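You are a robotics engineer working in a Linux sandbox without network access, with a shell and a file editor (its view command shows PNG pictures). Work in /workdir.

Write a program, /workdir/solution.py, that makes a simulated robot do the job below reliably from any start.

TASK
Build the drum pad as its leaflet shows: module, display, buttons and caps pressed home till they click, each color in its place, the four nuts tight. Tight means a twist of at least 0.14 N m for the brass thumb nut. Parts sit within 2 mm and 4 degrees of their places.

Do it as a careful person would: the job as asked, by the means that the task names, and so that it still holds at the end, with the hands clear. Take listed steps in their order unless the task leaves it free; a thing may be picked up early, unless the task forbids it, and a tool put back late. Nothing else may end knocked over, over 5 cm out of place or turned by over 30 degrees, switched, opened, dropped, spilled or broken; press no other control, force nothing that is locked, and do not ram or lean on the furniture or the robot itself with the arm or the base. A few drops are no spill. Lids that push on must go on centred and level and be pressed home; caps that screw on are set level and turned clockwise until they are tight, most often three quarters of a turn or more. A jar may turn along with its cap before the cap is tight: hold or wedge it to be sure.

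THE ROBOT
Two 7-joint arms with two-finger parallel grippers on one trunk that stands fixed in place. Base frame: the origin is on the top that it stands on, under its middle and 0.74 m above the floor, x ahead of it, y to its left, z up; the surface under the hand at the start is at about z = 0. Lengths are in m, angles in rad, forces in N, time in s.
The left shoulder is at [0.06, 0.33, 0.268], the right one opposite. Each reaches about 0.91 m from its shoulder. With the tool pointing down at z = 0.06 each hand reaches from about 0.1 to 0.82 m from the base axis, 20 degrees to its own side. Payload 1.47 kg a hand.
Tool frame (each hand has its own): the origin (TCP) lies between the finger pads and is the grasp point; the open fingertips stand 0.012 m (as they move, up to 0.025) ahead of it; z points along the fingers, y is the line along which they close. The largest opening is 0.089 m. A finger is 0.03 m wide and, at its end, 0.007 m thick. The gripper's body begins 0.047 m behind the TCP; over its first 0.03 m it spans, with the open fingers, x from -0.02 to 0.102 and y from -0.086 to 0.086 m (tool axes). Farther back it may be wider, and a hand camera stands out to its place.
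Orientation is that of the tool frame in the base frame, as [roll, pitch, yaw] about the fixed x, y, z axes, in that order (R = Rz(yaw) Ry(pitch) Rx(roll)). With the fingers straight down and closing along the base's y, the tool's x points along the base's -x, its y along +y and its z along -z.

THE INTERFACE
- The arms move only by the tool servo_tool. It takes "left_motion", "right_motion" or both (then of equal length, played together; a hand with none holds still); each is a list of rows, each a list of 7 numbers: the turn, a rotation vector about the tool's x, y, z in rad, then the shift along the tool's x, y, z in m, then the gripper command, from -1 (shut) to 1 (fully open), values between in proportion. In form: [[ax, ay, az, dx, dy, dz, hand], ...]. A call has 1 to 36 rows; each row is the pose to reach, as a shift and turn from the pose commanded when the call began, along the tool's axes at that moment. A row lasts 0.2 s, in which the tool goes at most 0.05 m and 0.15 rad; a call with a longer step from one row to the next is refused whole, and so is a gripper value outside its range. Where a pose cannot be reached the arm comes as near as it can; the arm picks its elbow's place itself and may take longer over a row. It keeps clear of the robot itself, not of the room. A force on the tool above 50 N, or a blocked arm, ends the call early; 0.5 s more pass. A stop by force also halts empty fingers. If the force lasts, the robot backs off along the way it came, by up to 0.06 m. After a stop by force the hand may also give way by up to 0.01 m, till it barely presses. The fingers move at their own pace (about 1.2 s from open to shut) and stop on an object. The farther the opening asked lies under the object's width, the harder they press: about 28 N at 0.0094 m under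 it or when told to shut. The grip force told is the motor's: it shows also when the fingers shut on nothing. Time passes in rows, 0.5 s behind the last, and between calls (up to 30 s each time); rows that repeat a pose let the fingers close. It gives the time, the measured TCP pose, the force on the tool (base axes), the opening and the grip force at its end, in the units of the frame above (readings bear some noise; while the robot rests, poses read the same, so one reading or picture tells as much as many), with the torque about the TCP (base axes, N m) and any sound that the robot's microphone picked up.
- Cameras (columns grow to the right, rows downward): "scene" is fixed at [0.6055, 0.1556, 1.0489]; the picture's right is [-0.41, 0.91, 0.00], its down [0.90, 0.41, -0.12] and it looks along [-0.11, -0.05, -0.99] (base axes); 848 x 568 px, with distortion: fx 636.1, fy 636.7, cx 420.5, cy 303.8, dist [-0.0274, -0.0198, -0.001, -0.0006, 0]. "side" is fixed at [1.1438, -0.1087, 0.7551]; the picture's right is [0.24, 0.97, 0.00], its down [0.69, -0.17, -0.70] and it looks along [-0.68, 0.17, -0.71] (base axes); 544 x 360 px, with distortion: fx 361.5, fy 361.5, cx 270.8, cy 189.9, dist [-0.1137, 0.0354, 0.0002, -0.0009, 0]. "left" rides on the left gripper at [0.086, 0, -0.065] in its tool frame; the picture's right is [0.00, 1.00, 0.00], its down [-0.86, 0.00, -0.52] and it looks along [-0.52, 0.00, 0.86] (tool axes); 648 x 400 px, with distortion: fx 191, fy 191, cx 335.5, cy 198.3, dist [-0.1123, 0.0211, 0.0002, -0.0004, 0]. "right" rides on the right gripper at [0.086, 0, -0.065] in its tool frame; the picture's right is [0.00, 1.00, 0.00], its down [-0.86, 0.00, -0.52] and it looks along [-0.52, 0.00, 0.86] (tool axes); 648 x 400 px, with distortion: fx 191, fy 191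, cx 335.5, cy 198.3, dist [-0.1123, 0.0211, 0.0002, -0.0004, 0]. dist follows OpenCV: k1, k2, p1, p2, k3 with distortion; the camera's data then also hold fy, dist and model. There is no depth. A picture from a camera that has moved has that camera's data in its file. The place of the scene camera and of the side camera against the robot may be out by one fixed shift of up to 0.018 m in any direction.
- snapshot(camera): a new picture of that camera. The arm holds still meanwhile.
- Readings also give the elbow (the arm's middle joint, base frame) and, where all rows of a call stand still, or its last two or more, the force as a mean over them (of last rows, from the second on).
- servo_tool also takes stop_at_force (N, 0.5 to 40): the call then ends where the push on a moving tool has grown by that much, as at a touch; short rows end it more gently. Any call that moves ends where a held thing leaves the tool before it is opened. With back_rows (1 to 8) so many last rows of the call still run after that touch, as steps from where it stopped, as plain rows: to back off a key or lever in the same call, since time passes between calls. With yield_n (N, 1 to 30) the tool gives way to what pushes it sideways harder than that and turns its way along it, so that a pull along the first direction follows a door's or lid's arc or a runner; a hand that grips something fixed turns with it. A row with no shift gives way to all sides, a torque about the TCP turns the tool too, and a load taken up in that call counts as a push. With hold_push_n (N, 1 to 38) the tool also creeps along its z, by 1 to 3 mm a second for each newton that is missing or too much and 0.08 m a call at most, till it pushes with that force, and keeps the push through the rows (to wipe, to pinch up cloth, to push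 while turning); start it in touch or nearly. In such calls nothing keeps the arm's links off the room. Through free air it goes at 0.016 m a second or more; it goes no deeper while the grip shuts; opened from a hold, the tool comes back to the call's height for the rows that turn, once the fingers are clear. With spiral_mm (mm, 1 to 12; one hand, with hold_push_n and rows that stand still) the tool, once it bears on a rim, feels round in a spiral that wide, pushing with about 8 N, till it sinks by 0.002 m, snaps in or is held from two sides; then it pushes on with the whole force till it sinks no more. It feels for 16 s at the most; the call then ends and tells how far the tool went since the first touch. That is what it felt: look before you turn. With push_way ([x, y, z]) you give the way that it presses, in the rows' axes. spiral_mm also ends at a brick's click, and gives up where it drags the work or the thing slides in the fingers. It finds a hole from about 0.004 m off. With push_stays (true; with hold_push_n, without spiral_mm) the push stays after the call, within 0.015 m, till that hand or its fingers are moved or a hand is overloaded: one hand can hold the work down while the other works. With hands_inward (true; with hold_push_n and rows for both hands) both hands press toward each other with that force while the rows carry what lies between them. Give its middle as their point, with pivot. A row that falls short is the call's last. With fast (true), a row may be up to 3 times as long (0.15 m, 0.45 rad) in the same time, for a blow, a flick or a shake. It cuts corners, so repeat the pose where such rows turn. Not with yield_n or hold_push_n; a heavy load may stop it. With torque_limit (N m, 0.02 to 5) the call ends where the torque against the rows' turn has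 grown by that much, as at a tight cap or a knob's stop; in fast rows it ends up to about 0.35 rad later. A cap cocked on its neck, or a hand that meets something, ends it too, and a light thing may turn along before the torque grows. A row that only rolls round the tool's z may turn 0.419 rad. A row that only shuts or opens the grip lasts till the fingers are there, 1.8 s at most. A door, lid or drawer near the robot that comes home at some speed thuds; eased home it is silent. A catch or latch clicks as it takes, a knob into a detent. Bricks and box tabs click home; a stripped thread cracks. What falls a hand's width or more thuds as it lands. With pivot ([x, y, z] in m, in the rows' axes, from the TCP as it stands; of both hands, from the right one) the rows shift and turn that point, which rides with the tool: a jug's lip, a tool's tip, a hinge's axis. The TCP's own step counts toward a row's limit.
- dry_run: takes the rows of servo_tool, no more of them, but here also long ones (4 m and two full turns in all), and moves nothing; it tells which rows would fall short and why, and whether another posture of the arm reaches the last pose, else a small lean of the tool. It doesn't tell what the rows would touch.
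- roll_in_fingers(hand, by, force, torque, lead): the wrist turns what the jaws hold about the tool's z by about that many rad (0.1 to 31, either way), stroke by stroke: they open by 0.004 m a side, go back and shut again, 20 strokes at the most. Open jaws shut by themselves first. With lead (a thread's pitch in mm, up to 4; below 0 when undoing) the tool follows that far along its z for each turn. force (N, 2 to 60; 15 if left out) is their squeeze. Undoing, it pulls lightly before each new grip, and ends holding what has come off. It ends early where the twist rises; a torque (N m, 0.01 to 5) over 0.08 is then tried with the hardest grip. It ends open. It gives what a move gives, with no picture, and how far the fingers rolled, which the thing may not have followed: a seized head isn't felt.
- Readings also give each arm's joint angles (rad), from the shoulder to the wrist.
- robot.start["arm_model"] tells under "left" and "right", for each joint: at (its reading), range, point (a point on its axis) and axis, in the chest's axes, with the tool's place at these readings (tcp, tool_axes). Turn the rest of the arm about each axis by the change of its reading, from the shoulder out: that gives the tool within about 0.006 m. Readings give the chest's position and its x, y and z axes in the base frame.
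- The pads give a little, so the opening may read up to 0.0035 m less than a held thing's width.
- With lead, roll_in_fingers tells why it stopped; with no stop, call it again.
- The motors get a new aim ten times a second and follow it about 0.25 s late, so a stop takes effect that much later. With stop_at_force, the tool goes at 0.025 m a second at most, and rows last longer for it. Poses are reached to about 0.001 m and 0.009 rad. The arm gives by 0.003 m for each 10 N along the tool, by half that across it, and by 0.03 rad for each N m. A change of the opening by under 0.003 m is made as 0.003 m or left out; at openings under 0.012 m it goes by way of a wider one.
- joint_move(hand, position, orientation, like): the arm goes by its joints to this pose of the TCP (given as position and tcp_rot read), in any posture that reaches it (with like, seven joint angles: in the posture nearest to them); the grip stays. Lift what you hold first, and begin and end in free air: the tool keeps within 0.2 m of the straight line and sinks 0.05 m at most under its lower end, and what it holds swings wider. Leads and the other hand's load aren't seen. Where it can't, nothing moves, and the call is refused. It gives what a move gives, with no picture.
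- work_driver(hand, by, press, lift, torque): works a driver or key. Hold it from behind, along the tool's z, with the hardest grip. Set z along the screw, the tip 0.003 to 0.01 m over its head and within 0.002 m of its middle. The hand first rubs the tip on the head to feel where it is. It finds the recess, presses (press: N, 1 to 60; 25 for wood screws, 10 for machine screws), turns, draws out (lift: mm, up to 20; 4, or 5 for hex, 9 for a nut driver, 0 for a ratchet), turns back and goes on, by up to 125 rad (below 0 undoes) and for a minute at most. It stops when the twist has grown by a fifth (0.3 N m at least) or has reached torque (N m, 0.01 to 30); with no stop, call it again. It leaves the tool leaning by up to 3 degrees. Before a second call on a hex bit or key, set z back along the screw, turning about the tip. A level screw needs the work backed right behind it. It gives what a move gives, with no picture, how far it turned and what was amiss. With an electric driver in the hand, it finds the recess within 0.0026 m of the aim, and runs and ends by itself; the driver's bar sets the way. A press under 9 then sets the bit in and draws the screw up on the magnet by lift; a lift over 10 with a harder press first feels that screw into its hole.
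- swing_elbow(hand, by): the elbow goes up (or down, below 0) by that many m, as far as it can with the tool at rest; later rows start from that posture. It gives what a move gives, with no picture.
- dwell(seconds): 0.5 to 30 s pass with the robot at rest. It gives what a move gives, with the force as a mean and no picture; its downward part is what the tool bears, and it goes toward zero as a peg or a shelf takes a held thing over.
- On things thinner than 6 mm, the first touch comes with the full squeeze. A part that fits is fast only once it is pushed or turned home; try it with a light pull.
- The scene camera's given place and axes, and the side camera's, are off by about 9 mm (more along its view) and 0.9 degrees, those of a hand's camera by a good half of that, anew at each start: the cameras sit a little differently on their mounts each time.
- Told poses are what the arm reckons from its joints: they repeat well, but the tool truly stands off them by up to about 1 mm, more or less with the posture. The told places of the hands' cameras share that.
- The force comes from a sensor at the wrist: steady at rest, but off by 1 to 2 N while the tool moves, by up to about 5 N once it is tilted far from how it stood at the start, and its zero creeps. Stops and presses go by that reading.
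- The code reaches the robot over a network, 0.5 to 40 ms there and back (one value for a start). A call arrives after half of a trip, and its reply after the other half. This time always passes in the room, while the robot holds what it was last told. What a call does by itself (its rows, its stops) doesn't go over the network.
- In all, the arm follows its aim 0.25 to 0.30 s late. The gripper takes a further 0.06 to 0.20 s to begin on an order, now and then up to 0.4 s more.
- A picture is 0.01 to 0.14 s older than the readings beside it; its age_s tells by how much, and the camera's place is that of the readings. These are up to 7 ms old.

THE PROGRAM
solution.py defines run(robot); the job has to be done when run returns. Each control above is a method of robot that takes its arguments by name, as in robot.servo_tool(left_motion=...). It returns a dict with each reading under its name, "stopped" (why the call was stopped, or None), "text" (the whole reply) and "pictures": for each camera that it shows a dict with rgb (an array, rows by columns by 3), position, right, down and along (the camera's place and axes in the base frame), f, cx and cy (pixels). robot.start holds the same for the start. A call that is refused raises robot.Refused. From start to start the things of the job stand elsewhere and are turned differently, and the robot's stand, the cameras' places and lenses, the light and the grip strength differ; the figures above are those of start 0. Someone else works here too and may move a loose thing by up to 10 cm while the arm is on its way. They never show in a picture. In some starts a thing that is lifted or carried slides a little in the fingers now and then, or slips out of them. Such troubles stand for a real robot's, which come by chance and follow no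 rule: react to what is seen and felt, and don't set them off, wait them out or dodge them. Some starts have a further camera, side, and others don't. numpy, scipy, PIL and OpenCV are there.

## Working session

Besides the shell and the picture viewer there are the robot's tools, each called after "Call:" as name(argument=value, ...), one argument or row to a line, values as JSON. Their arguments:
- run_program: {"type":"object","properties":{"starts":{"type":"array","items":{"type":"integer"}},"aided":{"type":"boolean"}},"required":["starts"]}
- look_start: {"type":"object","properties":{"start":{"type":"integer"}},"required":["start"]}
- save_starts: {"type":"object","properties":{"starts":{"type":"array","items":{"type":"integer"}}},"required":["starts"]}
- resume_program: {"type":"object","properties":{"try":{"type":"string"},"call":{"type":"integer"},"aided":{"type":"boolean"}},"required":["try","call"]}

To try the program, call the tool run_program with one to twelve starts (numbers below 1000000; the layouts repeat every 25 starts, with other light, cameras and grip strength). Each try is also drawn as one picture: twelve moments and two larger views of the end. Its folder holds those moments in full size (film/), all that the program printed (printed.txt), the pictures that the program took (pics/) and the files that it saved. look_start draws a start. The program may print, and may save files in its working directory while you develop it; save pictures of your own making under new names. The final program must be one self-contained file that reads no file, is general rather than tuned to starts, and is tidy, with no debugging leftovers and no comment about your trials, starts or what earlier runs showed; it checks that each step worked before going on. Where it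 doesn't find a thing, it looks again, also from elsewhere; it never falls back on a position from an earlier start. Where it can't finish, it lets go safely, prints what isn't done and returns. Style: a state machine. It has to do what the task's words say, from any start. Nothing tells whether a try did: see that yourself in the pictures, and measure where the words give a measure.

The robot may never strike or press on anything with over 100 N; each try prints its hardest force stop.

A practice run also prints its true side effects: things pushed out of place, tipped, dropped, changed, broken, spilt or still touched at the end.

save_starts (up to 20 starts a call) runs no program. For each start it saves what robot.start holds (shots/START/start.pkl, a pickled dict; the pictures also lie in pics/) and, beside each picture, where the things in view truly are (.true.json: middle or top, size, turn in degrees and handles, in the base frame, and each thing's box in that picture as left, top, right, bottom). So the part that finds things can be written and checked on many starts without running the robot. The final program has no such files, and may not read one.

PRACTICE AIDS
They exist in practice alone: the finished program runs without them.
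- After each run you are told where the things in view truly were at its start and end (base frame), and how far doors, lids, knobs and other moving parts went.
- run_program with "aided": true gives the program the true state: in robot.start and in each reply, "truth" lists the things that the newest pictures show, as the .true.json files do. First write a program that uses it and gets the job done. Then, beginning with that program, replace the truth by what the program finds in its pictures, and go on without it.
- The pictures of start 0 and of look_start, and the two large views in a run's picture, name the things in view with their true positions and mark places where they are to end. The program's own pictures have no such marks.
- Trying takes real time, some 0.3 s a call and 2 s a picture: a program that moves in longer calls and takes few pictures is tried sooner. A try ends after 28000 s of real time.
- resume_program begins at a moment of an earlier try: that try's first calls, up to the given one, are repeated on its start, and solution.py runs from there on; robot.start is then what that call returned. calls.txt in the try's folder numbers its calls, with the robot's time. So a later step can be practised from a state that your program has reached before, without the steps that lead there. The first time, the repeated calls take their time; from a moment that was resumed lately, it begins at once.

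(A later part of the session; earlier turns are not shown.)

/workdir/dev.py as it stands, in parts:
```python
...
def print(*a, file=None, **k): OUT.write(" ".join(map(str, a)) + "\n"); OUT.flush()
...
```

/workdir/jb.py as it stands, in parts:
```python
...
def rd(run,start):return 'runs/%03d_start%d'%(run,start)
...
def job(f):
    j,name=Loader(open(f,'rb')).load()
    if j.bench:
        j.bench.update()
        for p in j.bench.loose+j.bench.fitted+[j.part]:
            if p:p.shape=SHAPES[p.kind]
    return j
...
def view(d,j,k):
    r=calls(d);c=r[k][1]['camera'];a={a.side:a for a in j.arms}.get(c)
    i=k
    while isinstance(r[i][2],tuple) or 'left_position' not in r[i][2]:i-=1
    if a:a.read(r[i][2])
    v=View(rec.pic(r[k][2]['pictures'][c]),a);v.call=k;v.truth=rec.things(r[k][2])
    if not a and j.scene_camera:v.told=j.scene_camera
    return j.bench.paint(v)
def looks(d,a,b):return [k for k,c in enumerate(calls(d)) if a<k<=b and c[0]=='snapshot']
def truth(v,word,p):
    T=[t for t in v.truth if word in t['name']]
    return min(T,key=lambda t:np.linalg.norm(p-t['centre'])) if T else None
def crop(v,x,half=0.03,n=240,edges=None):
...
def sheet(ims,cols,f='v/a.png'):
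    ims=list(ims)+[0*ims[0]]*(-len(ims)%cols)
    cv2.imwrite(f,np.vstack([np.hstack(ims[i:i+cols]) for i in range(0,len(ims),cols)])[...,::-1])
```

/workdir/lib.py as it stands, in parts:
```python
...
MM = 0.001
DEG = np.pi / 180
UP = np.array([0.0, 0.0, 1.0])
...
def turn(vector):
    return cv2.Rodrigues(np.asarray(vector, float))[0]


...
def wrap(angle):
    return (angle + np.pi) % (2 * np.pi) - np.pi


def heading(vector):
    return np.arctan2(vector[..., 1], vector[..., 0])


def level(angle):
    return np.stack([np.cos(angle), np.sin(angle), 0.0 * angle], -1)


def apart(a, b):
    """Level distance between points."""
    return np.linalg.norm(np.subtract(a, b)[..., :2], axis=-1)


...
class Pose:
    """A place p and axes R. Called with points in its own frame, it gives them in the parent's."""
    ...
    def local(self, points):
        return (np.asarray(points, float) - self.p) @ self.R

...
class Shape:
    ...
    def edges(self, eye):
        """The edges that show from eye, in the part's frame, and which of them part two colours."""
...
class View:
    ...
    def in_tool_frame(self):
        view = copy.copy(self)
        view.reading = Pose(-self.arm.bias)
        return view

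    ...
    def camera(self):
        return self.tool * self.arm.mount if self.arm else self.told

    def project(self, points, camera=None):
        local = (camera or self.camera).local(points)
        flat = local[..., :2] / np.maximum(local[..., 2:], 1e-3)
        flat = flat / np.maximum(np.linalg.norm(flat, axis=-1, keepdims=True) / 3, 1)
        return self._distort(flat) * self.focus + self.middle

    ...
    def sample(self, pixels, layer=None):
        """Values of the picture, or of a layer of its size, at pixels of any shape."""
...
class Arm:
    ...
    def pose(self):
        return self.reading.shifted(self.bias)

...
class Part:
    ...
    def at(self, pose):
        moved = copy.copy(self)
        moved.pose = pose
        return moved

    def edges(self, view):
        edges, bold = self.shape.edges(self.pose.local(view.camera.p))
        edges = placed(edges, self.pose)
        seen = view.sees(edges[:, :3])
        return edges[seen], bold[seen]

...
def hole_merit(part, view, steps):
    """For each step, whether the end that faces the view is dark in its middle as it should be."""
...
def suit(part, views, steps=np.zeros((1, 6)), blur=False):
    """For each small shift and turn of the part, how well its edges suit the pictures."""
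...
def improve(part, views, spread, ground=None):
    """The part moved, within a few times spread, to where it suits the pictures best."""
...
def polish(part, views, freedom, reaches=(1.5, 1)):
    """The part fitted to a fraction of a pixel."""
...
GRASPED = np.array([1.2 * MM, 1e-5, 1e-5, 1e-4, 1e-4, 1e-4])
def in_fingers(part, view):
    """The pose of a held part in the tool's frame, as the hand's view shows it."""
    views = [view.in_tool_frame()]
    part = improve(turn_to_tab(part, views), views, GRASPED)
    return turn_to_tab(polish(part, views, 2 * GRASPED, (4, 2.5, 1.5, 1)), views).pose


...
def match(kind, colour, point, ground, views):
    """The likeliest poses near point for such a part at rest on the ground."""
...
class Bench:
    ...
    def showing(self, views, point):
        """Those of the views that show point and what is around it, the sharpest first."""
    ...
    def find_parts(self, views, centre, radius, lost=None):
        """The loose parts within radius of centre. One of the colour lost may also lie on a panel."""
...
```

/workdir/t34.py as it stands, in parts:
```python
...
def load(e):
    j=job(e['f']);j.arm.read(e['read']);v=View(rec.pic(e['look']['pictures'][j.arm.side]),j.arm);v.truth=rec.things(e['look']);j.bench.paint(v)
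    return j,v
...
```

```bash
cd /workdir && cat > t39.py <<'E'
from t34 import *
ims=[]
for e in D:
    if e['kind']!='display':continue
    j,v=load(e);p=j.part.at(j.held);V=[v.in_tool_frame()];t=truth(v,'display',j.arm.pose.p)
    def E(q):return round(wrap((j.arm.pose*q.pose).yaw-t['yaw']*DEG)/DEG,1)
    a=improve(p,V,GRASPED);b=polish(a,V,2*GRASPED,(4,2.5,1.5,1));c=polish(b,V,np.r_[2*GRASPED[:5],0.1],(4,2.5,1.5,1))
    print(e['name'][:8],'prior',E(p),'free',E(c),'dx',((b.pose.p-p.pose.p)/MM)[0].round(2),((c.pose.p-p.pose.p)/MM)[0].round(2),e['pr'],e['h'])
    ims.append(crop(V[0],p.pose.p-UP*0.008,0.024,260,c.edges(V[0])[0]))
sheet(ims[:4]+ims[7:15],6)
E
export OMP_NUM_THREADS=1; time python3 t39.py 2>&1 | tail -25
```

```text
50 #85 t prior -0.9 free -0.7 dx -0.16 -0.18 7 11.0
50 #175  prior 1.1 free 0.0 dx -0.38 -0.41 7 11.1
50 #267  prior 1.8 free 0.4 dx -0.55 -0.61 7 11.1
50 #356  prior 1.1 free -0.2 dx -0.28 -0.33 7 11.8
50 #440  prior 0.6 free 0.6 dx -0.14 -0.15 7 11.8
50 #538  prior 0.7 free 0.6 dx -0.64 -0.67 7 11.4
50 #633  prior 1.2 free 0.7 dx 0.63 0.63 7 11.2
50 #707  prior 16.5 free 17.8 dx -0.15 -0.21 1 -0.6
51 #90 t prior 0.1 free 0.2 dx -0.29 -0.32 5 -0.5
52 #122  prior -3.1 free 0.1 dx 0.09 0.03 1 -0.8
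53 #87 t prior -0.0 free 0.7 dx 0.12 0.08 1 6.3
54 #90 t prior -1.7 free -0.0 dx -0.24 -0.29 7 10.6
54 #168  prior -3.9 free -0.4 dx -0.24 -0.24 1 -0.4
55 #86 t prior -2.3 free 0.8 dx -0.38 -0.34 7 10.0
55 #169  prior 1.8 free -1.3 dx -0.32 -0.26 11 11.1
55 #322  prior -1.9 free -0.5 dx 0.1 0.11 1 0.5
56 #102  prior -1.3 free -1.6 dx 0.35 0.35 1 0.8
57 #90 t prior -1.8 free -1.5 dx -0.24 -0.25 1 -0.3
58 #88 t prior 1.0 free -0.5 dx -0.11 -0.15 1 -0.6
59 #86 t prior -1.9 free 0.5 dx -0.14 -0.24 3 -0.4
real	0m1.942s
user	0m1.817s
sys	0m0.108s
```

View /workdir/v/a.png

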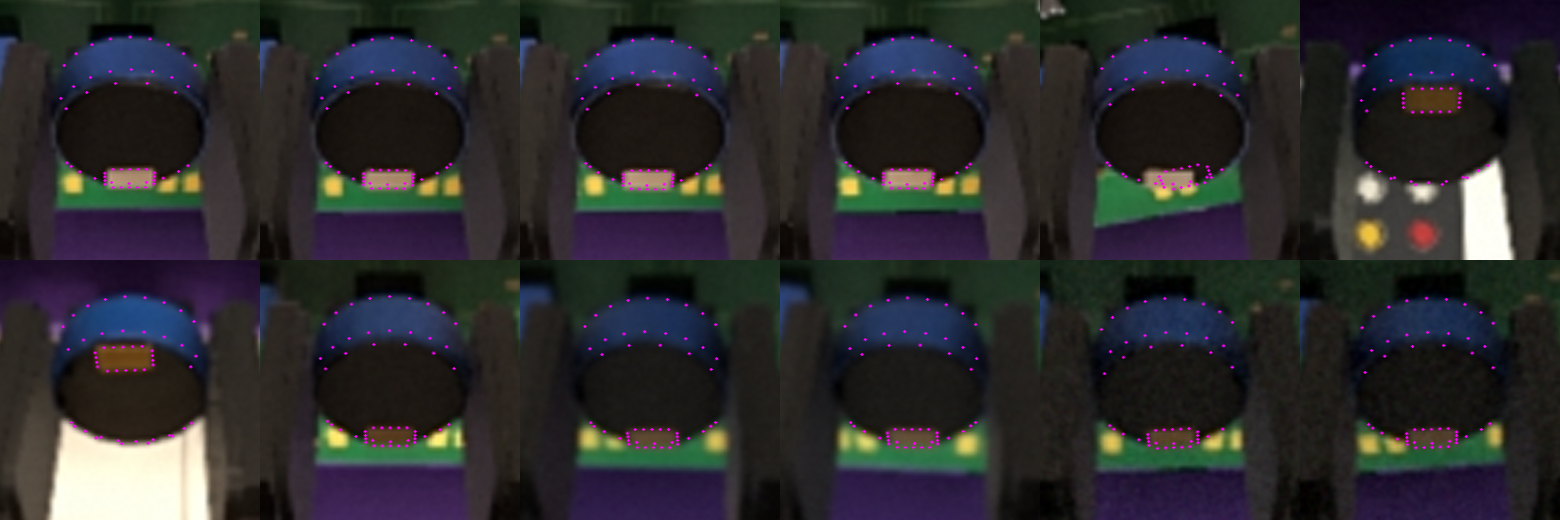

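```bash
cd /workdir && ./lg 18 52 | awk '/nut at \(-100, 72\)/{p=1} /button/{p=0} p' | cut -c1-150; cat > t40.py <<'E'
from jb import *
d=rd(18,52);ims=[]
T=[l.split() for l in open(d+'/out.txt') if l.startswith('STATE')]
for a,b in zip(T,T[1:]):
    if a[3]=='inspect' and 'nut' in a and int(a[1][1:])>380:
        j=job(d+'/st/%s_inspect.pkl'%a[1][1:]);V=[view(d,j,k) for k in looks(d,int(a[1][1:]),int(b[1][1:]))]
        t=truth(V[-1],'nut',j.part.pose.p);print(a[1],len(V),t['centre'],t['tilt'],j.bench.mat.local(np.array(t['centre'])))
        for v in V:ims.append(crop(v,np.array(t['centre']),0.022,200))
sheet(ims,8)
E
python3 t40.py
```

```text
#381 611.7 inspect the brass nut at (-100, 72)
SETBACK the brass nut at (-100, 72) there is no way to take it
#390 624.3 recover the brass nut at (-100, 72)
#394 632.0 inspect the brass nut at (-100, 72)
SETBACK the brass nut at (-100, 72) there is no way to take it
#403 645.2 recover the brass nut at (-100, 72)
#408 654.0 inspect the brass nut at (-100, 72)
 part sc 0.74 lead 0.02 tilt 0 r FIT c0.6 pick(l0 r0) put(l0 R0.40) ERR [-0.27 1.15 -0.5 ] tilt 0.0/180 yaw 117.00
#416 665.3 inspect the brass nut at (-100, 72)
 part sc 0.74 lead 0.02 tilt 0 r FIT c0.6 pick(l0 r0) put(l0 R0.40) ERR [-0.24 1.34 -0.5 ] tilt 0.0/180 yaw 117.00
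#428 685.0 take_part the brass nut at (-100, 72)
#432 692.1 fit_part the brass nut at (-100, 72)
 in_fingers [1.9 0. ]
 held [ 1.8 -0. 22.26] [-0. 0. 0.09] ERR [-1.15 1.88 -0.61] tilt 0.2/180 yaw 116.86
 board ERR [ 0.91 -0.63 -20. ] tilt 0.0/0 yaw 0.20
 plate ERR [-0.09 0.37 2. ] tilt 0.0/0 yaw 0.20
 pressed calls 6 over floor 12.1 False
 pressed calls 5 over floor 11.1 False
 pressed calls 6 over floor 12.4 False
 pressed calls 5 over floor 12.2 False
 pressed calls 6 over floor 12.0 False
 pressed calls 6 over floor 12.1 False
 pressed calls 11 over floor 1.2 False
 height -0.8 clicked False xy [ 1.77 -0.68]
#505 755.0 screw the brass nut at (-100, 72)
Not done: the brass nut at (-100, 72).
END 1736.2 real 4001 rss 376 0 1
#381 4 [0.484, 0.167, 0.007] 180 [ 0.14 -0.23  0.01]
#394 4 [0.484, 0.167, 0.007] 180 [ 0.14 -0.23  0.01]
#408 4 [0.484, 0.167, 0.007] 180 [ 0.14 -0.23  0.01]
#416 4 [0.484, 0.167, 0.007] 180 [ 0.14 -0.23  0.01]
```

View /workdir/v/a.png

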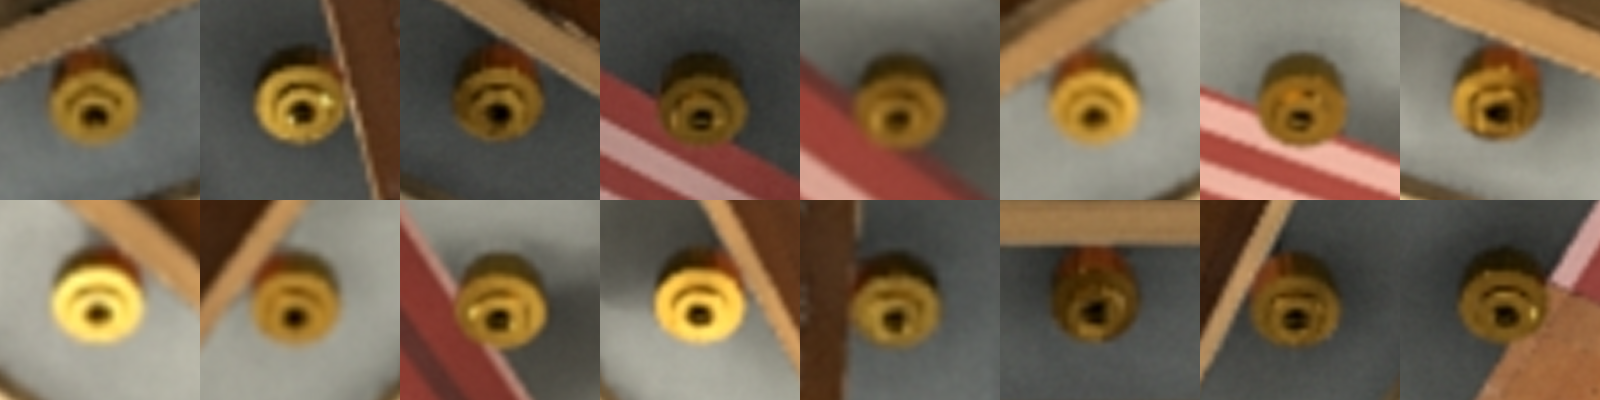

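```bash
cd /workdir && cat > t41.py <<'E'
from jb import *
d=rd(18,52);ims=[]
T=[l.split() for l in open(d+'/out.txt') if l.startswith('STATE')]
for a,b in zip(T,T[1:]):
    if a[3]=='inspect' and 'nut' in a and int(a[1][1:])>380:
        j=job(d+'/st/%s_inspect.pkl'%a[1][1:]);V=[view(d,j,k) for k in looks(d,int(a[1][1:]),int(b[1][1:]))]
        t=truth(V[-1],'nut',j.part.pose.p);c=np.array(t['centre']);print(a[1],'prior',j.part.pose.p,j.part.pose.tilt/DEG,j.bench.mat.local(j.part.pose.p)*1000)
        for W in (V[:2],V):
            F=match('nut','brass',c+UP*0.002,j.bench.ground,j.bench.showing(W,c))
            print('  ',[(round(f.pose.tilt/DEG),round(f.score,2),((f.pose.p-c)/MM).round(1).tolist()) for f in F], len(j.bench.find_parts(W,j.part.pose.p,0.03,'brass')))
        for f in F[:2]:
            for v in V[:2]:ims.append(crop(v,c,0.018,200,f.edges(v)[0]))
sheet(ims,8)
E
python3 t41.py; cat t5.py; grep -n "table\|mat" shots/2/pics/*scene*.true.json | head
```

```text
#381 prior [0.48 0.17 0.01] 0.003233364004067173 [ 135.34 -225.26    6.5 ]
   [(0, 0.81, [-0.6, 1.2, -0.5]), (180, 0.78, [0.1, 0.2, -0.5]), (90, 0.47, [0.7, -0.3, 2.7]), (90, 0.46, [-0.9, 0.1, 2.7])] 1
   [(0, 0.77, [-0.4, 1.2, -0.5]), (180, 0.77, [-0.2, 0.4, -0.5]), (90, 0.44, [-0.0, -1.1, 2.7]), (90, 0.38, [-0.9, -0.4, 2.7])] 1
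#394 prior [0.48 0.17 0.01] 179.99772174009908 [ 136.38 -225.46    6.5 ]
   [(0, 0.79, [0.1, 1.3, -0.5]), (180, 0.8, [-0.2, 1.7, -0.5]), (90, 0.45, [0.7, 2.4, 2.7]), (90, 0.44, [-0.8, -1.0, 2.7])] 1
   [(180, 0.77, [-0.2, 1.4, -0.5]), (0, 0.74, [0.2, 1.4, -0.5]), (90, 0.35, [-0.0, 1.1, 2.7]), (90, 0.41, [-0.4, -1.3, 2.7])] 1
#408 prior [0.48 0.17 0.01] 179.99448430380528 [ 136.44 -226.04    6.5 ]
   [(180, 0.7, [-0.4, 0.5, -0.5]), (0, 0.69, [-0.3, 1.3, -0.5]), (90, 0.35, [-1.3, 1.6, 2.7]), (90, 0.36, [-0.3, 1.6, 2.7])] 1
   [(0, 0.74, [-0.4, 1.0, -0.5]), (180, 0.72, [-0.4, 0.7, -0.5]), (90, 0.35, [-1.9, 1.7, 2.7]), (90, 0.39, [0.8, -1.3, 2.7])] 1
#416 prior [0.48 0.17 0.01] 0.004136691821565661 [ 136.52 -225.65    6.5 ]
   [(0, 0.71, [-0.1, 1.5, -0.5]), (180, 0.74, [-0.2, 1.2, -0.5]), (90, 0.48, [0.1, 1.7, 2.7]), (90, 0.37, [0.1, 0.9, 2.7])] 1
   [(0, 0.74, [-0.4, 1.3, -0.5]), (180, 0.72, [-0.1, 1.3, -0.5]), (90, 0.43, [0.0, 1.1, 2.7]), (90, 0.37, [2.1, 1.4, 2.7])] 1
from ds import *
import time
def prep(d):
    arms,V,W,T=load(d);c='v/leaf_'+d[-2:]+'.pkl'
    if not os.path.exists(c):L=search_leaflet(V[0],W['case']);pickle.dump((L.p,L.R),open(c,'wb'))
    B=Bench(W,Pose(*pickle.load(open(c,'rb'))))
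    for v in V:B.paint(v)
    return arms,V,B,T
def report(p,T,B):
    t=min(T,key=lambda t:apart(t['centre'],p.pose.p));e=(p.pose.p-t['centre'])/MM
    print('  %-6s %-7s ask %d sc %.2f rival %.2f tilt %3d'%(p.colour,p.kind,p.askew,p.score,p.score-p.lead,p.pose.tilt/DEG),(t['name'].split()[-1],t['tilt'],e.round(1).tolist(),round(wrap(p.pose.yaw-t['yaw']*DEG)/DEG) if p.shape.box else '') if np.linalg.norm(e)<15 else (B.mat.local(p.pose.p)/MM).round())
def pic(p,v):
    im,pr=crop(v,p.pose.p,0.03);im=im.copy()
    for q in pr(p.edges(v)[0][:,:3]):cv2.circle(im,tuple(q.round().astype(int)),1,(255,0,255),-1)
    cv2.putText(im,'%s %.2f %.2f %d'%(p.kind[:3],p.score,p.lead,p.pose.tilt/DEG),(2,12),0,.45,(255,0,255));return im
if __name__=='__main__':
  for d in RUNS[int(sys.argv[1]):int(sys.argv[2])]:
    arms,V,B,T=prep(d);t0=time.time();vs=[V[0]]+[v for v in V[3:] if v.w>0.085]
    K=B.find_parts(vs,B.case.p,0.55)
    print(d,len(K),'%.1fs'%(time.time()-t0))
    for p in K:report(p,T,B)
    pickle.dump([(p.kind,p.colour,p.pose.p,p.pose.R,p.score) for p in K],open('v/parts_'+d[-2:]+'.pkl','wb'))
```

View /workdir/v/a.png

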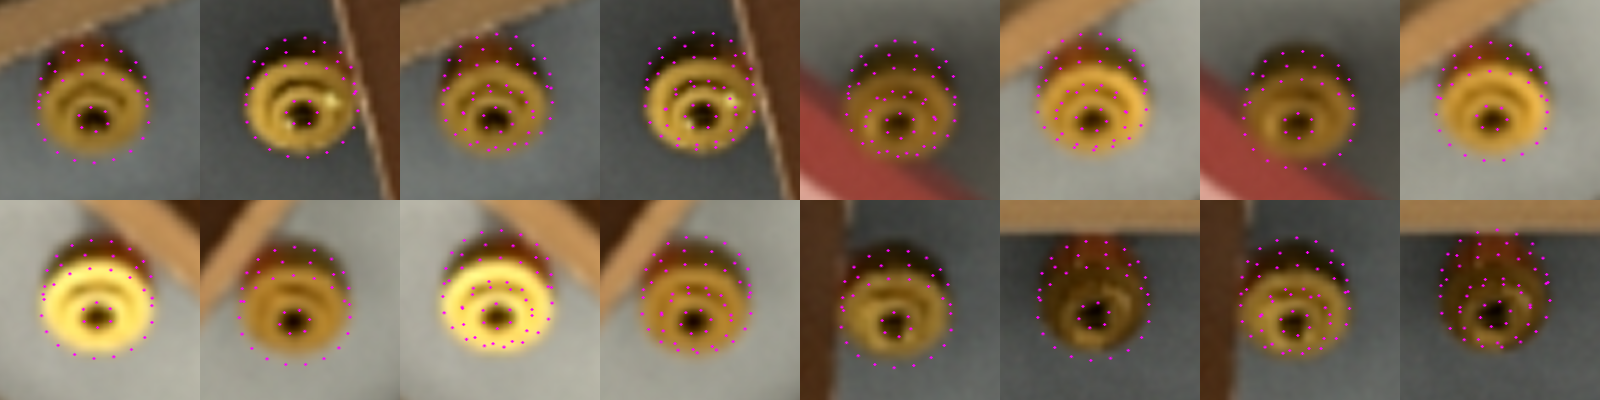

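```bash
cd /workdir && cat src/g_plan.py
```

```text
# ------------------------------------------------------------------------------------------------
# Planning
# ------------------------------------------------------------------------------------------------

HOVER = 0.05
CEILING = 0.075
GAP = 4 * MM
LEANS = np.array([-15, 70]) * DEG
BOWL = np.vstack([ring(0, 0, -60 * np.cos(a), 60 * np.sin(a), 8)[:, :3] for a in (0.3, 0.8, 1.4)])


def hand_room(relief, tools, opening):
    """For each pose, by how many mm the hand keeps clear of what's beside it; 0 if it doesn't."""
    room, skin = np.zeros(len(tools)), hand_skin(round(opening, 3))
    for first in range(0, len(tools), 200):
        left = np.arange(first, min(first + 200, len(tools)))
        points = tools[left](skin)
        for margin in (2, 3, 5, 8, 12):
            clear = (points[..., 2] - relief.widened(margin)(points) > 1.2 * MM).all(1)
            left, points = left[clear], points[clear]
            room[left] = margin
    return room


def cramped(room):
    """The cost of having so little room."""
    return np.where(room > 0, 12 / np.maximum(room, 1) ** 2, np.inf)


class Planner:
    """Finds paths, viewpoints and grasps that are in reach and clear of what's on the bench."""

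    def __init__(self, bench, arms):
        self.bench, self.arms = bench, arms

    def strain(self, arm, tools, relief):
        """A cost for each pose: low in a comfortable posture, endless if the arm can't be there."""
        if not len(tools):
            return np.zeros(0)
        joints, easy = arm.postures(tools)
        _, points, axes = arm.forward(joints)
        other, = (a for a in self.arms if a is not arm)
        edge = self.bench.leaflet(line(LEAFLET[2], LEAFLET[3], 40)[:, :3])

        def to_edge(first, last, shift=0):
            link = points[:, [first]] + np.linspace(0, 1, 14)[:, None] * np.diff(points[:, [first, last]], 1, 1)
            return np.linalg.norm((link + shift)[:, :, None] - edge, axis=3).min((1, 2))

        inward = axes[:, 1:2] * -np.sign(axes[:, 1:2, 1:2] * arm.shoulder[1])
        gap = np.min([to_edge(1, 2, 0.065 * inward), to_edge(1, 2) + 0.012,
                      to_edge(3, 5) - 0.012 - 0.04 * ramp(abs(joints[:, 4]), 0.2, 1)], 0)
        wrist = np.stack([points[:, 5] + 0.025 * axes[:, 5], points[:, 5] - 0.025 * axes[:, 5],
                          points[:, 6], points[:, 6] - 0.09 * tools.R[:, :, 2],
                          0.7 * points[:, 5] + 0.3 * points[:, 3]], 1)
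        hand = tools(np.vstack([box_points(*box, 0.05) for box in hand_boxes(0.06)[4:]]))
        clear = np.min([apart(hand, column).min(1) for column in (arm.shoulder, other.shoulder)]
                       + [apart(wrist, column).min(1) - size for column, size in (
                           (other.shoulder, 0.075), (other.home.p, 0.08), (np.zeros(3), 0.005))], 0)
        wrist = wrist[:, :, None] + BOWL
        easy &= (wrist[..., 2] > relief.widened(12)(wrist)).all((1, 2)) & (gap > 0.058) & (clear > 0.105)
        cost = (25 * ramp(gap, 0.08, 0.058) ** 2 + 4 * ramp(clear, 0.16, 0.1)
                + ramp(joints[:, 3], 0.9, 0.4) + ramp(joints[:, 3], 2.7, 3.1)
                + ramp(joints[:, 5], 0.7, 0.3) + ramp(np.abs(joints[:, [4, 6]]).max(1), 2.5, 3)
                + 0.08 * np.abs(joints - arm.joints)[:, [0, 4, 6]].sum(1) + 0.4 * np.abs(joints[:, 4]))
        return np.where(easy, cost, np.inf)

    def access(self, arm, tools, relief, cost):
        """The cost with the strain added of coming down to each pose from above."""
        cost, possible = np.array(cost, float), np.isfinite(cost)
        cost[possible] += np.maximum(*(self.strain(arm, tools[possible].raised(by), relief)
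                                       for by in (0, HOVER)))
        return cost

    def route(self, arm, goal, load):
        """A path round the shoulder from above the arm's aim to above goal, over everything."""
        relief = self.bench.obstacles()
        skin = np.vstack([load] + [hand_skin(round(w, 3)) for w in np.linspace(arm.opening, arm.grip, 3)])
        routes = []
        for ease in (0, 0.4, 1):
            tools = arm.arc(goal, ease)
            points = tools(skin)
            rises = (np.maximum(relief.widened(12)(points) + 0.015, CEILING) - points[..., 2]).max(1)
            rises[[0, -1]] = np.maximum(rises[[0, -1]], 0)
            tools = tools.raised(upper_hull(tools.p[:, 2] + rises) - tools.p[:, 2])
            routes.append((np.isinf(self.strain(arm, tools, relief)[1:-1]).sum(), tools))
            if not routes[-1][0]:
                break
        return list(min(routes, key=lambda route: route[0])[1])

    def viewpoint(self, arm, point, height, yaw=None, side=None, unlike=()):
        """A tool pose with the camera at height and point in the free part of its picture.

        It is turned toward yaw, looks from the direction side, or differs from the views unlike.
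        """
        slants = np.array([(0, 0.25), (15, 0.1), (0, 0.7), (30, -0.1), (35, -0.5), (45, -0.8)])
        yaws, kinds = combinations(arm.azimuth(point) + np.arange(-170, 171, 20) * DEG, range(6))
        lean, ahead = slants[kinds].T
        rays = UP + ahead[:, None] * level(yaws)
        axes = pointing(yaws, lean * DEG)
        tools = Poses(point + rays * (height - point[2]) - axes @ MOUNT.p, axes)
        relief = self.bench.obstacles()
        cost = 2 * cramped(hand_room(relief, tools.raised(-0.015), FULL_OPENING))
        if yaw is not None:
            cost += 0.5 * kinds + 4 * np.abs(wrap(yaws - yaw))
        if side is not None:
            cost += 6 * np.linalg.norm(unit(rays) - unit(UP + side), axis=1)
        for other in unlike:
            cost += 3 * ramp(np.linalg.norm(unit(rays) - unit(other - point), axis=1), 0.75, 0)
        cost += self.strain(arm, tools, relief)
        return tools[cost.argmin()] if np.isfinite(cost.min()) else None

    def carry(self, thing, seat, grasps, costs, opening, keyed=True, but=None):
        """The best plan to take what is at pose thing by one of the grasps and bring it to seat."""
        picks, puts = (Poses.of(*(pose * grasp for grasp in grasps)) for pose in (thing, seat))
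        relief, plans = self.bench.obstacles(but), []
        rooms = [cramped(hand_room(relief, tools, opening)) if but else np.zeros(len(grasps))
                 for tools in (picks, puts)]
        for arm in self.arms:
            take, put = (self.access(arm, tools, relief, room + costs)
                         for tools, room in zip((picks, puts), rooms))
            change = np.abs(arm.polar(picks)[2][:, None] - arm.polar(puts)[2])
            cost = take[:, None] + put + 0.1 * change
            if keyed:
                cost[~np.eye(len(grasps), dtype=bool)] = np.inf
            first, second = np.unravel_index(cost.argmin(), cost.shape)
            plans.append(Plan(arm, picks[first], puts[second], opening, cost.min(), True))
        return cheapest(plans)

    def for_panel(self, step):
        """The board is held by its chip, the plate by the web between two of its holes."""
        if step.kind == "board":
            opening, quarters = 0.02 + 2 * GAP, np.arange(4)
            grasps = [Pose((0, 0.019, 0.003 + tip_lead(0.02)), pointing(k * np.pi / 2)) for k in quarters]
            costs = 0.3 * (quarters % 2)
        else:
            opening, grasps, costs = 0.024 + 2 * GAP, [], [0, 1, 1, 1]
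            for side, lean in ((-1, -16), (1, -16), (-1, 18), (1, 18)):
                axes = pointing(side * np.pi / 2, lean * DEG)
                corner = np.array([0, -8 - 4.5 * side / np.tan(2 * lean * DEG), -4.5]) * MM
                grasps.append(Pose(corner - axes @ [-np.sign(lean) * PAD, 0, tip_lead(0.024)], axes))
        return self.carry(self.bench.panels[step.kind], self.bench.case * step.place, grasps,
                          np.array(costs), opening)

    @staticmethod
    def fitting_grasps(kind):
        fit, shape = FITS[kind], SHAPES[kind]
        yaws = (0, np.pi) if kind == "module" else np.arange(0, 360, 15) * DEG
        place = UP * (fit.tips - shape.height / 2 + tip_lead(fit.neck))
        return [Pose(place, pointing(yaw)) for yaw in yaws]

    def for_part(self, part, step, staged):
        """A plan to fit the part, or else to set it down so that it is nearer to that."""
        seat, grasps = self.bench.case * step.place, self.fitting_grasps(part.kind)
        plan = None
        if part.pose.tilt < 7 * DEG:
            plan = self.carry(Pose.flat(part.pose.p, part.pose.yaw), seat, grasps, np.zeros(len(grasps)),
                              FITS[part.kind].neck + 2 * GAP, bool(part.shape.box), part)
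        if plan and (plan.cost < 6 or staged):
            return plan
        relief, puts = self.bench.obstacles(part), Poses.of(*(seat * grasp for grasp in grasps))
        fitters = [arm for arm in self.arms if np.isfinite(self.strain(arm, puts, relief)).any()]
        return cheapest([plan, self.staging(part, relief, fitters)])

    @staticmethod
    def moving_grasps(part):
        """Tool poses that hold the part well enough to move it, with their widths and costs."""
        fit, pose = FITS[part.kind], part.pose
        if part.kind == "module":
            ways, widths = np.vstack([pose.R.T[:2], -pose.R.T[:2]]), np.tile([0.046, fit.width], 2)
        else:
            first = unit(np.cross(UP, pose.axis) + 1e-6 * pose.R[:, 1])
            ways = np.array([turn(pose.axis * a * DEG) @ first for a in range(0, 360, 15)])
            widths = np.full(len(ways), fit.width)
        way, lean, along, depth = combinations(
            np.flatnonzero(np.abs(ways[:, 2]) < 0.53), np.array([-15, -8, 0, 12, 25, 40, 55]) * DEG,
            np.array([6, 0, -6, -9, -12]) * MM, np.array([3, 4.5, 6, 8, 11]) * MM)
        down = unit(ways[:, 2:] * ways - UP)
        axes = np.stack([np.cross(ways, down), ways, down], 2)[way]
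        axes = axes @ Rotation.from_rotvec(np.outer(lean, [0, 1, 0])).as_matrix()
        leads = np.array([tip_lead(width) for width in widths])[way]
        contact = np.c_[along, 0 * along, leads - depth]
        waist = pose(UP * (fit.waist - part.shape.height / 2))
        cost = (2.5 * ramp(depth, 8 * MM, 2 * MM) ** 2 + 1.2 * (along / (12 * MM)) ** 2
                + 2 * np.abs(ways[way, 2]) + 0.5 * np.abs(lean) + 10 * (widths[way] - fit.width))
        return Poses(waist - np.einsum("nij,nj->ni", axes, contact), axes), widths[way], cost

    def staging(self, part, relief, fitters):
        """A plan to stand the part upright on the mat, or else to lay it where that can be done."""
        tools, widths, cost = self.moving_grasps(part)
        for width in np.unique(widths):
            cost[widths == width] += cramped(hand_room(relief, tools[widths == width], width + 2 * GAP))
        costs = np.array([self.access(arm, tools, relief, cost) for arm in self.arms])
        axis = part.pose.axis @ tools.R
        skin, hand = part.skin, hand_skin(round(widths.min(), 3))
        lying = {"button": 84, "cap": 90, "nut": 90}.get(part.kind, 0) * DEG
        options = []
        for tilt in (0, lying, -lying) if lying and part.pose.tilt > 45 * DEG else (0,):
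            wanted = wrap(np.arctan2(axis[:, 0], -axis[:, 2]) - tilt)
            lean = np.clip(wanted, *LEANS)
            rest = np.abs(wanted - lean) / DEG / (12 if tilt or part.kind == "button" else 24)
            up = np.c_[np.sin(lean), 0 * lean, -np.cos(lean)]
            turned_up = np.einsum("nij,nj->ni", tools.R, up)
            foot = (skin @ turned_up.T).min(0) - (tools.p * turned_up).sum(1)
            drop = np.maximum(foot - (hand @ up.T).min(0) + 1.5 * MM, 0)
            extra = np.where((rest < 1) & (drop < 3 * MM) & (lying > 0 or rest == 0),
                             20 * bool(tilt) + 1.5 * rest ** 2 + drop / MM + 0.5 * np.abs(lean), np.inf)
            options += [(cost[k] + extra[k], arm, k, tilt, lean[k], drop[k] - foot[k])
                        for arm, cost in zip(self.arms, costs) for k in np.flatnonzero(cost + extra < 99)]
        best, tried = None, set()
        for cost, arm, k, tilt, lean, height in sorted(options, key=lambda option: option[0]):
            if best and cost + 6 > best.cost:
                break
            if (arm, tilt, round(lean / 0.15)) not in tried:
                tried.add((arm, tilt, round(lean / 0.15)))
                plan = Plan(arm, tools[k], None, widths[k] + 2 * GAP, cost + 4, False)
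                self.find_spot(plan, tools[k].inverse() * part.pose, lean, height, relief, fitters)
                best = cheapest([best, plan])
        return best

    def set_aside(self, arm, held, opening):
        """A plan to put down the part that the arm holds at the pose held."""
        lean = np.clip(np.arctan2(held.pose.axis[0], -held.pose.axis[2]), *LEANS)
        height = -(np.vstack([held.skin, hand_skin(round(opening, 3))]) @ pointing(0, lean)[2]).min()
        plan = Plan(arm, arm.aim, None, opening, 0, False)
        self.find_spot(plan, held.pose, lean, height + 1.5 * MM, self.bench.obstacles(), [arm])
        return cheapest([plan])

    def find_spot(self, plan, held, lean, height, relief, fitters):
        """Completes a plan with a free place on the mat, where the tool stands so high over it."""
        u, v = combinations(np.arange(-0.39, 0.391, 0.03), np.arange(-0.15, 0.081, 0.025))
        spots = self.bench.mat(np.c_[u, v, 0 * u])
        around = np.vstack([ring(0, 0, 0, r, 1 + r // 2)[:, :3] for r in (0, 12, 24, 34)])
        spots = spots[(relief.widened(8)(spots[:, None] + around) < MAT + MM).all(1)]
        spot, twist = combinations(range(len(spots)), np.arange(-165, 166, 15) * DEG)
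        spots = spots[spot]
        axes = pointing(plan.arm.azimuth(spots) + twist, lean)
        tools = Poses((spots - axes @ held.p) * [1, 1, 0], axes).raised(MAT + height)
        top = axes @ held.axis
        handy = [(np.abs(apart(spots, arm.shoulder) - 0.44) < 0.17)
                 & ((top[:, 2] > 0.7) | (np.abs(wrap(heading(top) - arm.azimuth(spots))) < 2.2))
                 for arm in fitters or self.arms]
        cost = (cramped(hand_room(relief, tools, plan.opening)) * 2 + 8 * ~np.any(handy, 0)
                + 3 * apart(spots, plan.pick.p))
        cost = self.access(plan.arm, tools, relief, cost)
        plan.cost += cost.min(initial=np.inf)
        if np.isfinite(plan.cost):
            plan.put = tools[cost.argmin()]


class Plan:
    """An arm takes a thing at the tool pose pick, and at put fits it (final) or sets it down."""

    def __init__(self, arm, pick, put, opening, cost, final):
        self.arm, self.pick, self.put, self.opening = arm, pick, put, opening
        self.cost, self.final = cost, final


def cheapest(plans):
    return min((plan for plan in plans if plan and np.isfinite(plan.cost)),
               key=lambda plan: plan.cost, default=None)
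```

```bash
cd /workdir && for r in 016 017 018; do grep -h -B40 "part sc.*tilt 1[2-8][0-9] " runs/${r}_start*/out.txt | grep "^STATE.*inspect\|part sc.*tilt 1[2-8][0-9] " | grep -B1 "part sc" | cut -c1-130; done | grep -v "^--" | paste - - | sed 's/STATE #[0-9]* [0-9.]* inspect the//; s/wall [0-9]*//' | cut -c1-170; python3 - <<'E'
import json,glob
for s in range(25):
    f=glob.glob('/workdir/shots/%d/pics/*scene*.true.json'%s)[0];T=json.load(open(f));T=T['things'] if isinstance(T,dict) else T
    print(s,[(t['tilt'],round(t['centre'][2]*1000)) for t in T if 'nut' in t['name']],end=' | ')
E
```

```text
 red cap at (-72, 52) 	  part sc 0.81 lead 0.08 tilt 179 r stage c31.5 pick(l-7 r0) put(l70 R0.45) 
 red cap at (-72, 52) 	  part sc 0.78 lead 0.06 tilt 179 r stage c31.8 pick(l-7 r0) put(l70 R0.45) 
 red cap at (-72, 52) 	  part sc 0.77 lead 0.09 tilt 179 r stage c32.8 pick(l-7 r0) put(l70 R0.52) 
 yellow button at (-24, -8) 	  part sc 0.79 lead 0.33 tilt 179 l stage c30.0 pick(l-14 r0) put(l70 R0.46) ERR [ 0.39 -0.13  0.25] tilt 180.0/180 yaw -163.01
0 [(0, 16), (0, 16), (49, 9), (0, 16)] | 1 [(0, 16), (0, 16), (0, 16), (0, 16)] | 2 [(0, 16), (0, 16), (0, 16), (180, 7)] | 3 [(0, 16), (0, 16), (0, 16), (0, 16)] | 4 [(90, 9), (0, 16), (0, 16), (0, 16)] | 5 [(0, 16), (0, 16), (0, 16), (0, 16)] | 6 [(0, 16), (0, 16), (0, 16), (0, 16)] | 7 [(0, 16), (0, 16), (0, 16), (0, 16)] | 8 [(0, 16), (0, 16), (0, 16), (0, 16)] | 9 [(0, 16), (0, 16), (0, 16), (0, 16)] | 10 [(0, 16), (0, 16), (0, 16), (0, 16)] | 11 [(0, 16), (0, 16), (0, 16), (0, 16)] | 12 [(0, 16), (0, 16), (54, 10), (0, 16)] | 13 [(0, 16), (0, 16), (0, 16), (0, 16)] | 14 [(0, 16), (90, 9), (180, 7), (0, 16)] | 15 [(0, 16), (0, 16), (180, 7), (0, 16)] | 16 [(0, 16), (0, 16), (0, 16), (90, 9)] | 17 [(0, 16), (180, 7),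 (0, 16), (0, 16)] | 18 [(180, 7), (0, 16), (0, 16), (0, 16)] | 19 [(0, 16), (0, 16), (0, 16), (0, 16)] | 20 [(0, 16), (0, 16), (0, 16), (0, 16)] | 21 [(0, 16), (0, 16), (90, 9), (0, 16)] | 22 [(0, 16), (90, 9), (0, 16), (0, 16)] | 23 [(0, 16), (0, 16), (0, 16), (0, 16)] | 24 [(0, 16), (0, 16), (0, 16), (90, 9)] | 
```

```bash
cd /workdir
cat > t42.py <<'E'
from jb import *
S=[]
for run in map(int,sys.argv[1:]):
  for d in sorted(glob.glob('runs/%03d_start*'%run)):
    try:T=[l.split() for l in open(d+'/out.txt') if l.startswith('STATE')]
    except: continue
    for a,b in zip(T,T[1:]):
        if a[3]=='inspect' and 'nut' in a:
            j=job(d+'/st/%s_inspect.pkl'%a[1][1:]);V=[view(d,j,k) for k in looks(d,int(a[1][1:]),int(b[1][1:]))]
            if not V:continue
            t=truth(V[-1],'nut',j.part.pose.p)
            if not t or apart(np.array(t['centre']),j.part.pose.p)>0.02:continue
            c=np.array(t['centre']);V=j.bench.showing(V,c)
            for W in ([V[:2],V[2:4]] if len(V)>3 else [V]):
                if len(W)<2:continue
                F=match('nut','brass',c,j.bench.ground,W)
                rows=[]
                for f in F:
                    if f.askew or 30<f.pose.tilt/DEG<150:continue
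                    P=[]
                    for v in W:
                        eye=f.pose.local(v.camera.p);end=np.sign(eye[2]);an=heading(eye)+np.arange(-180,180,15)*DEG
                        pts=f.pose(np.arange(0,11,0.5)[:,None,None]*MM*level(an)+UP*end*0.0065)
                        P.append(v.sample(v.project(pts),v.shade))
                    rows.append((round(f.pose.tilt/DEG),f.score,np.array(P)))
                S.append((d[5:]+a[1],t['tilt'],rows))
pickle.dump(S,open('nuts.pkl','wb'));print(len(S))
E
export OMP_NUM_THREADS=1; time python3 t42.py 16 17 18 2>&1 | tail -5; cat > t43.py <<'E'
import pickle,numpy as np
np.set_printoptions(suppress=True,linewidth=200,precision=2)
S=pickle.load(open('nuts.pkl','rb'));R={0:[],180:[]}
for n,t,rows in S:
    if t not in R or not rows:continue
    r={x[0]:x for x in rows}
    if len(r)<2:print(n,t,'only',list(r));continue
    f=[]
    for h in(0,180):
        P=r[h][2][:,:,9:16].mean(2)   # near side +-45
        q=P[:,8:18]                   # r 4..8.5
        dip=(np.minimum(np.maximum.accumulate(q,1),np.maximum.accumulate(q[:,::-1],1)[:,::-1])-q).max(1)
        f+=[dip.mean(),dip.min()]
    R[t].append([r[180][1]-r[0][1]]+f)
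    if t==180:print(n,np.array(R[t][-1]),r[0][2][0,4:,9:16].mean(1))
for t in R:A=np.array(R[t]);print(t,len(A),A.min(0),A.mean(0),A.max(0))
E
python3 t43.py
```

```text
59
017_start29#254 0 only [0]
018_start51#176 0 only [0]
018_start51#398 0 only [0]
018_start52#381 [0.04 0.22 0.14 0.18 0.17] [-1.55 -1.24 -0.97 -0.82 -0.73 -0.71 -0.75 -0.82 -0.93 -1.03 -1.05 -1.03 -0.96 -0.91 -0.89 -0.9  -0.97 -1.09]
018_start52#381 [-0.03  0.29  0.17  0.16  0.1 ] [-0.76 -0.5  -0.3  -0.24 -0.24 -0.35 -0.49 -0.66 -0.74 -0.67 -0.55 -0.43 -0.34 -0.32 -0.34 -0.42 -0.57 -0.79]
018_start52#394 [0.06 0.09 0.01 0.08 0.02] [-1.35 -1.11 -0.85 -0.66 -0.55 -0.49 -0.47 -0.48 -0.51 -0.54 -0.57 -0.59 -0.58 -0.57 -0.56 -0.56 -0.58 -0.62]
018_start52#394 [0.01 0.09 0.08 0.07 0.05] [-1.12 -0.94 -0.81 -0.71 -0.65 -0.63 -0.64 -0.68 -0.73 -0.77 -0.77 -0.76 -0.73 -0.7  -0.68 -0.68 -0.71 -0.78]
018_start52#408 [-0.04  0.24  0.15  0.24  0.15] [-1.1  -0.77 -0.5  -0.35 -0.25 -0.23 -0.26 -0.34 -0.44 -0.51 -0.51 -0.47 -0.41 -0.36 -0.34 -0.35 -0.4  -0.5 ]
018_start52#408 [0.01 0.11 0.1  0.11 0.1 ] [-0.99 -0.77 -0.57 -0.46 -0.38 -0.35 -0.36 -0.38 -0.43 -0.47 -0.47 -0.45 -0.41 -0.36 -0.34 -0.35 -0.37 -0.44]
018_start52#416 [-0.08  0.24  0.18  0.24  0.22] [-1.66 -1.3  -1.01 -0.8  -0.7  -0.68 -0.72 -0.79 -0.9  -0.99 -1.01 -0.97 -0.89 -0.83 -0.8  -0.81 -0.85 -0.94]
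018_start52#416 [0.03 0.06 0.01 0.05 0.  ] [-1.63 -1.39 -1.22 -1.1  -1.04 -1.   -0.99 -1.01 -1.07 -1.14 -1.21 -1.23 -1.24 -1.23 -1.22 -1.23 -1.25 -1.28]
018_start53#254 0 only [0]
018_start57#193 0 only [0]
018_start59#165 0 only [0]
0 42 [-0.36  0.    0.    0.    0.  ] [-0.28  0.    0.    0.    0.  ] [-0.19  0.01  0.    0.01  0.  ]
180 8 [-0.08  0.06  0.01  0.05  0.  ] [-0.    0.17  0.1   0.14  0.1 ] [0.06 0.29 0.18 0.24 0.22]
real	0m17.556s
user	0m17.165s
sys	0m0.336s
```

```bash
cd /workdir && cat ed.py; cat > t44.py <<'E'
from t34 import *
def groove(part, view):
    ways = level(heading(part.pose.local(view.camera.p)) + np.linspace(-0.8, 0.8, 7))
    spots = np.arange(4, 8.6, 0.5)[:, None, None] * MM * ways + UP * part.shape.height / 2
    shades = view.sample(view.project(part.pose(spots)), view.shade).mean(1)
    rims = np.minimum(np.maximum.accumulate(shades), np.maximum.accumulate(shades[::-1])[::-1])
    return (rims - shades).max()
R={}
for e in D:
    if e['kind'] not in('nut','cap','button'):continue
    j,v=load(e);p=j.part.at(in_fingers(j.part.at(j.held),v));V=v.in_tool_frame()
    flip=improve(p.at(p.pose*Pose((0,0,0),turn([np.pi,0,0]))),[V],GRASPED).score
    R.setdefault(e['kind'],[]).append([groove(p,V),hole_merit(p,V,np.zeros((1,6)))[0],suit(p,[V])[0],flip-suit(p,[V])[0]])
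for k in R:
    print(k)
    for c in np.array(R[k]).T:print('  ',np.sort(c)[[0,1,2,3,-4,-3,-2,-1]])
print(np.array(R['nut'])[11])
E
python3 t44.py
```

```text
def sub(f,a,b,n=1):
    f=f if '/' in f or f.endswith('.py') else __import__('glob').glob('src/'+f+'_*')[0]
    s=open(f).read();assert s.count(a)>=1,(f,a);open(f,'w').write(s.replace(a,b) if n==0 else s.replace(a,b,n))
def between(f,a,b,new):
    f=f if '/' in f or f.endswith('.py') else __import__('glob').glob('src/'+f+'_*')[0]
    s=open(f).read();i=s.index(a);j=s.index(b,i+1);open(f,'w').write(s[:i]+new+s[j:])
nut
   [0.   0.   0.   0.   0.02 0.03 0.04 0.48]
   [-1.  1.  1.  1.  1.  1.  1.  1.]
   [0.43 0.69 0.75 0.77 0.93 0.96 0.98 0.98]
   [-0.51 -0.43 -0.42 -0.4  -0.26 -0.23 -0.22  0.35]
button
   [0.   0.   0.   0.   0.05 0.05 0.06 0.07]
   [-0.27 -0.01 -0.   -0.   -0.   -0.   -0.   -0.  ]
   [0.52 0.52 0.52 0.53 0.79 0.79 0.8  0.82]
   [-0.23 -0.21 -0.18 -0.17  0.06  0.07  0.08  0.14]
cap
   [0.   0.   0.   0.   0.02 0.02 0.05 0.06]
   [-0. -0. -0. -0. -0. -0. -0. -0.]
   [0.44 0.46 0.46 0.47 0.66 0.68 0.69 0.7 ]
   [-0.38 -0.36 -0.35 -0.35 -0.24 -0.23 -0.22 -0.2 ]
[ 0.48 -1.    0.43  0.35]
```

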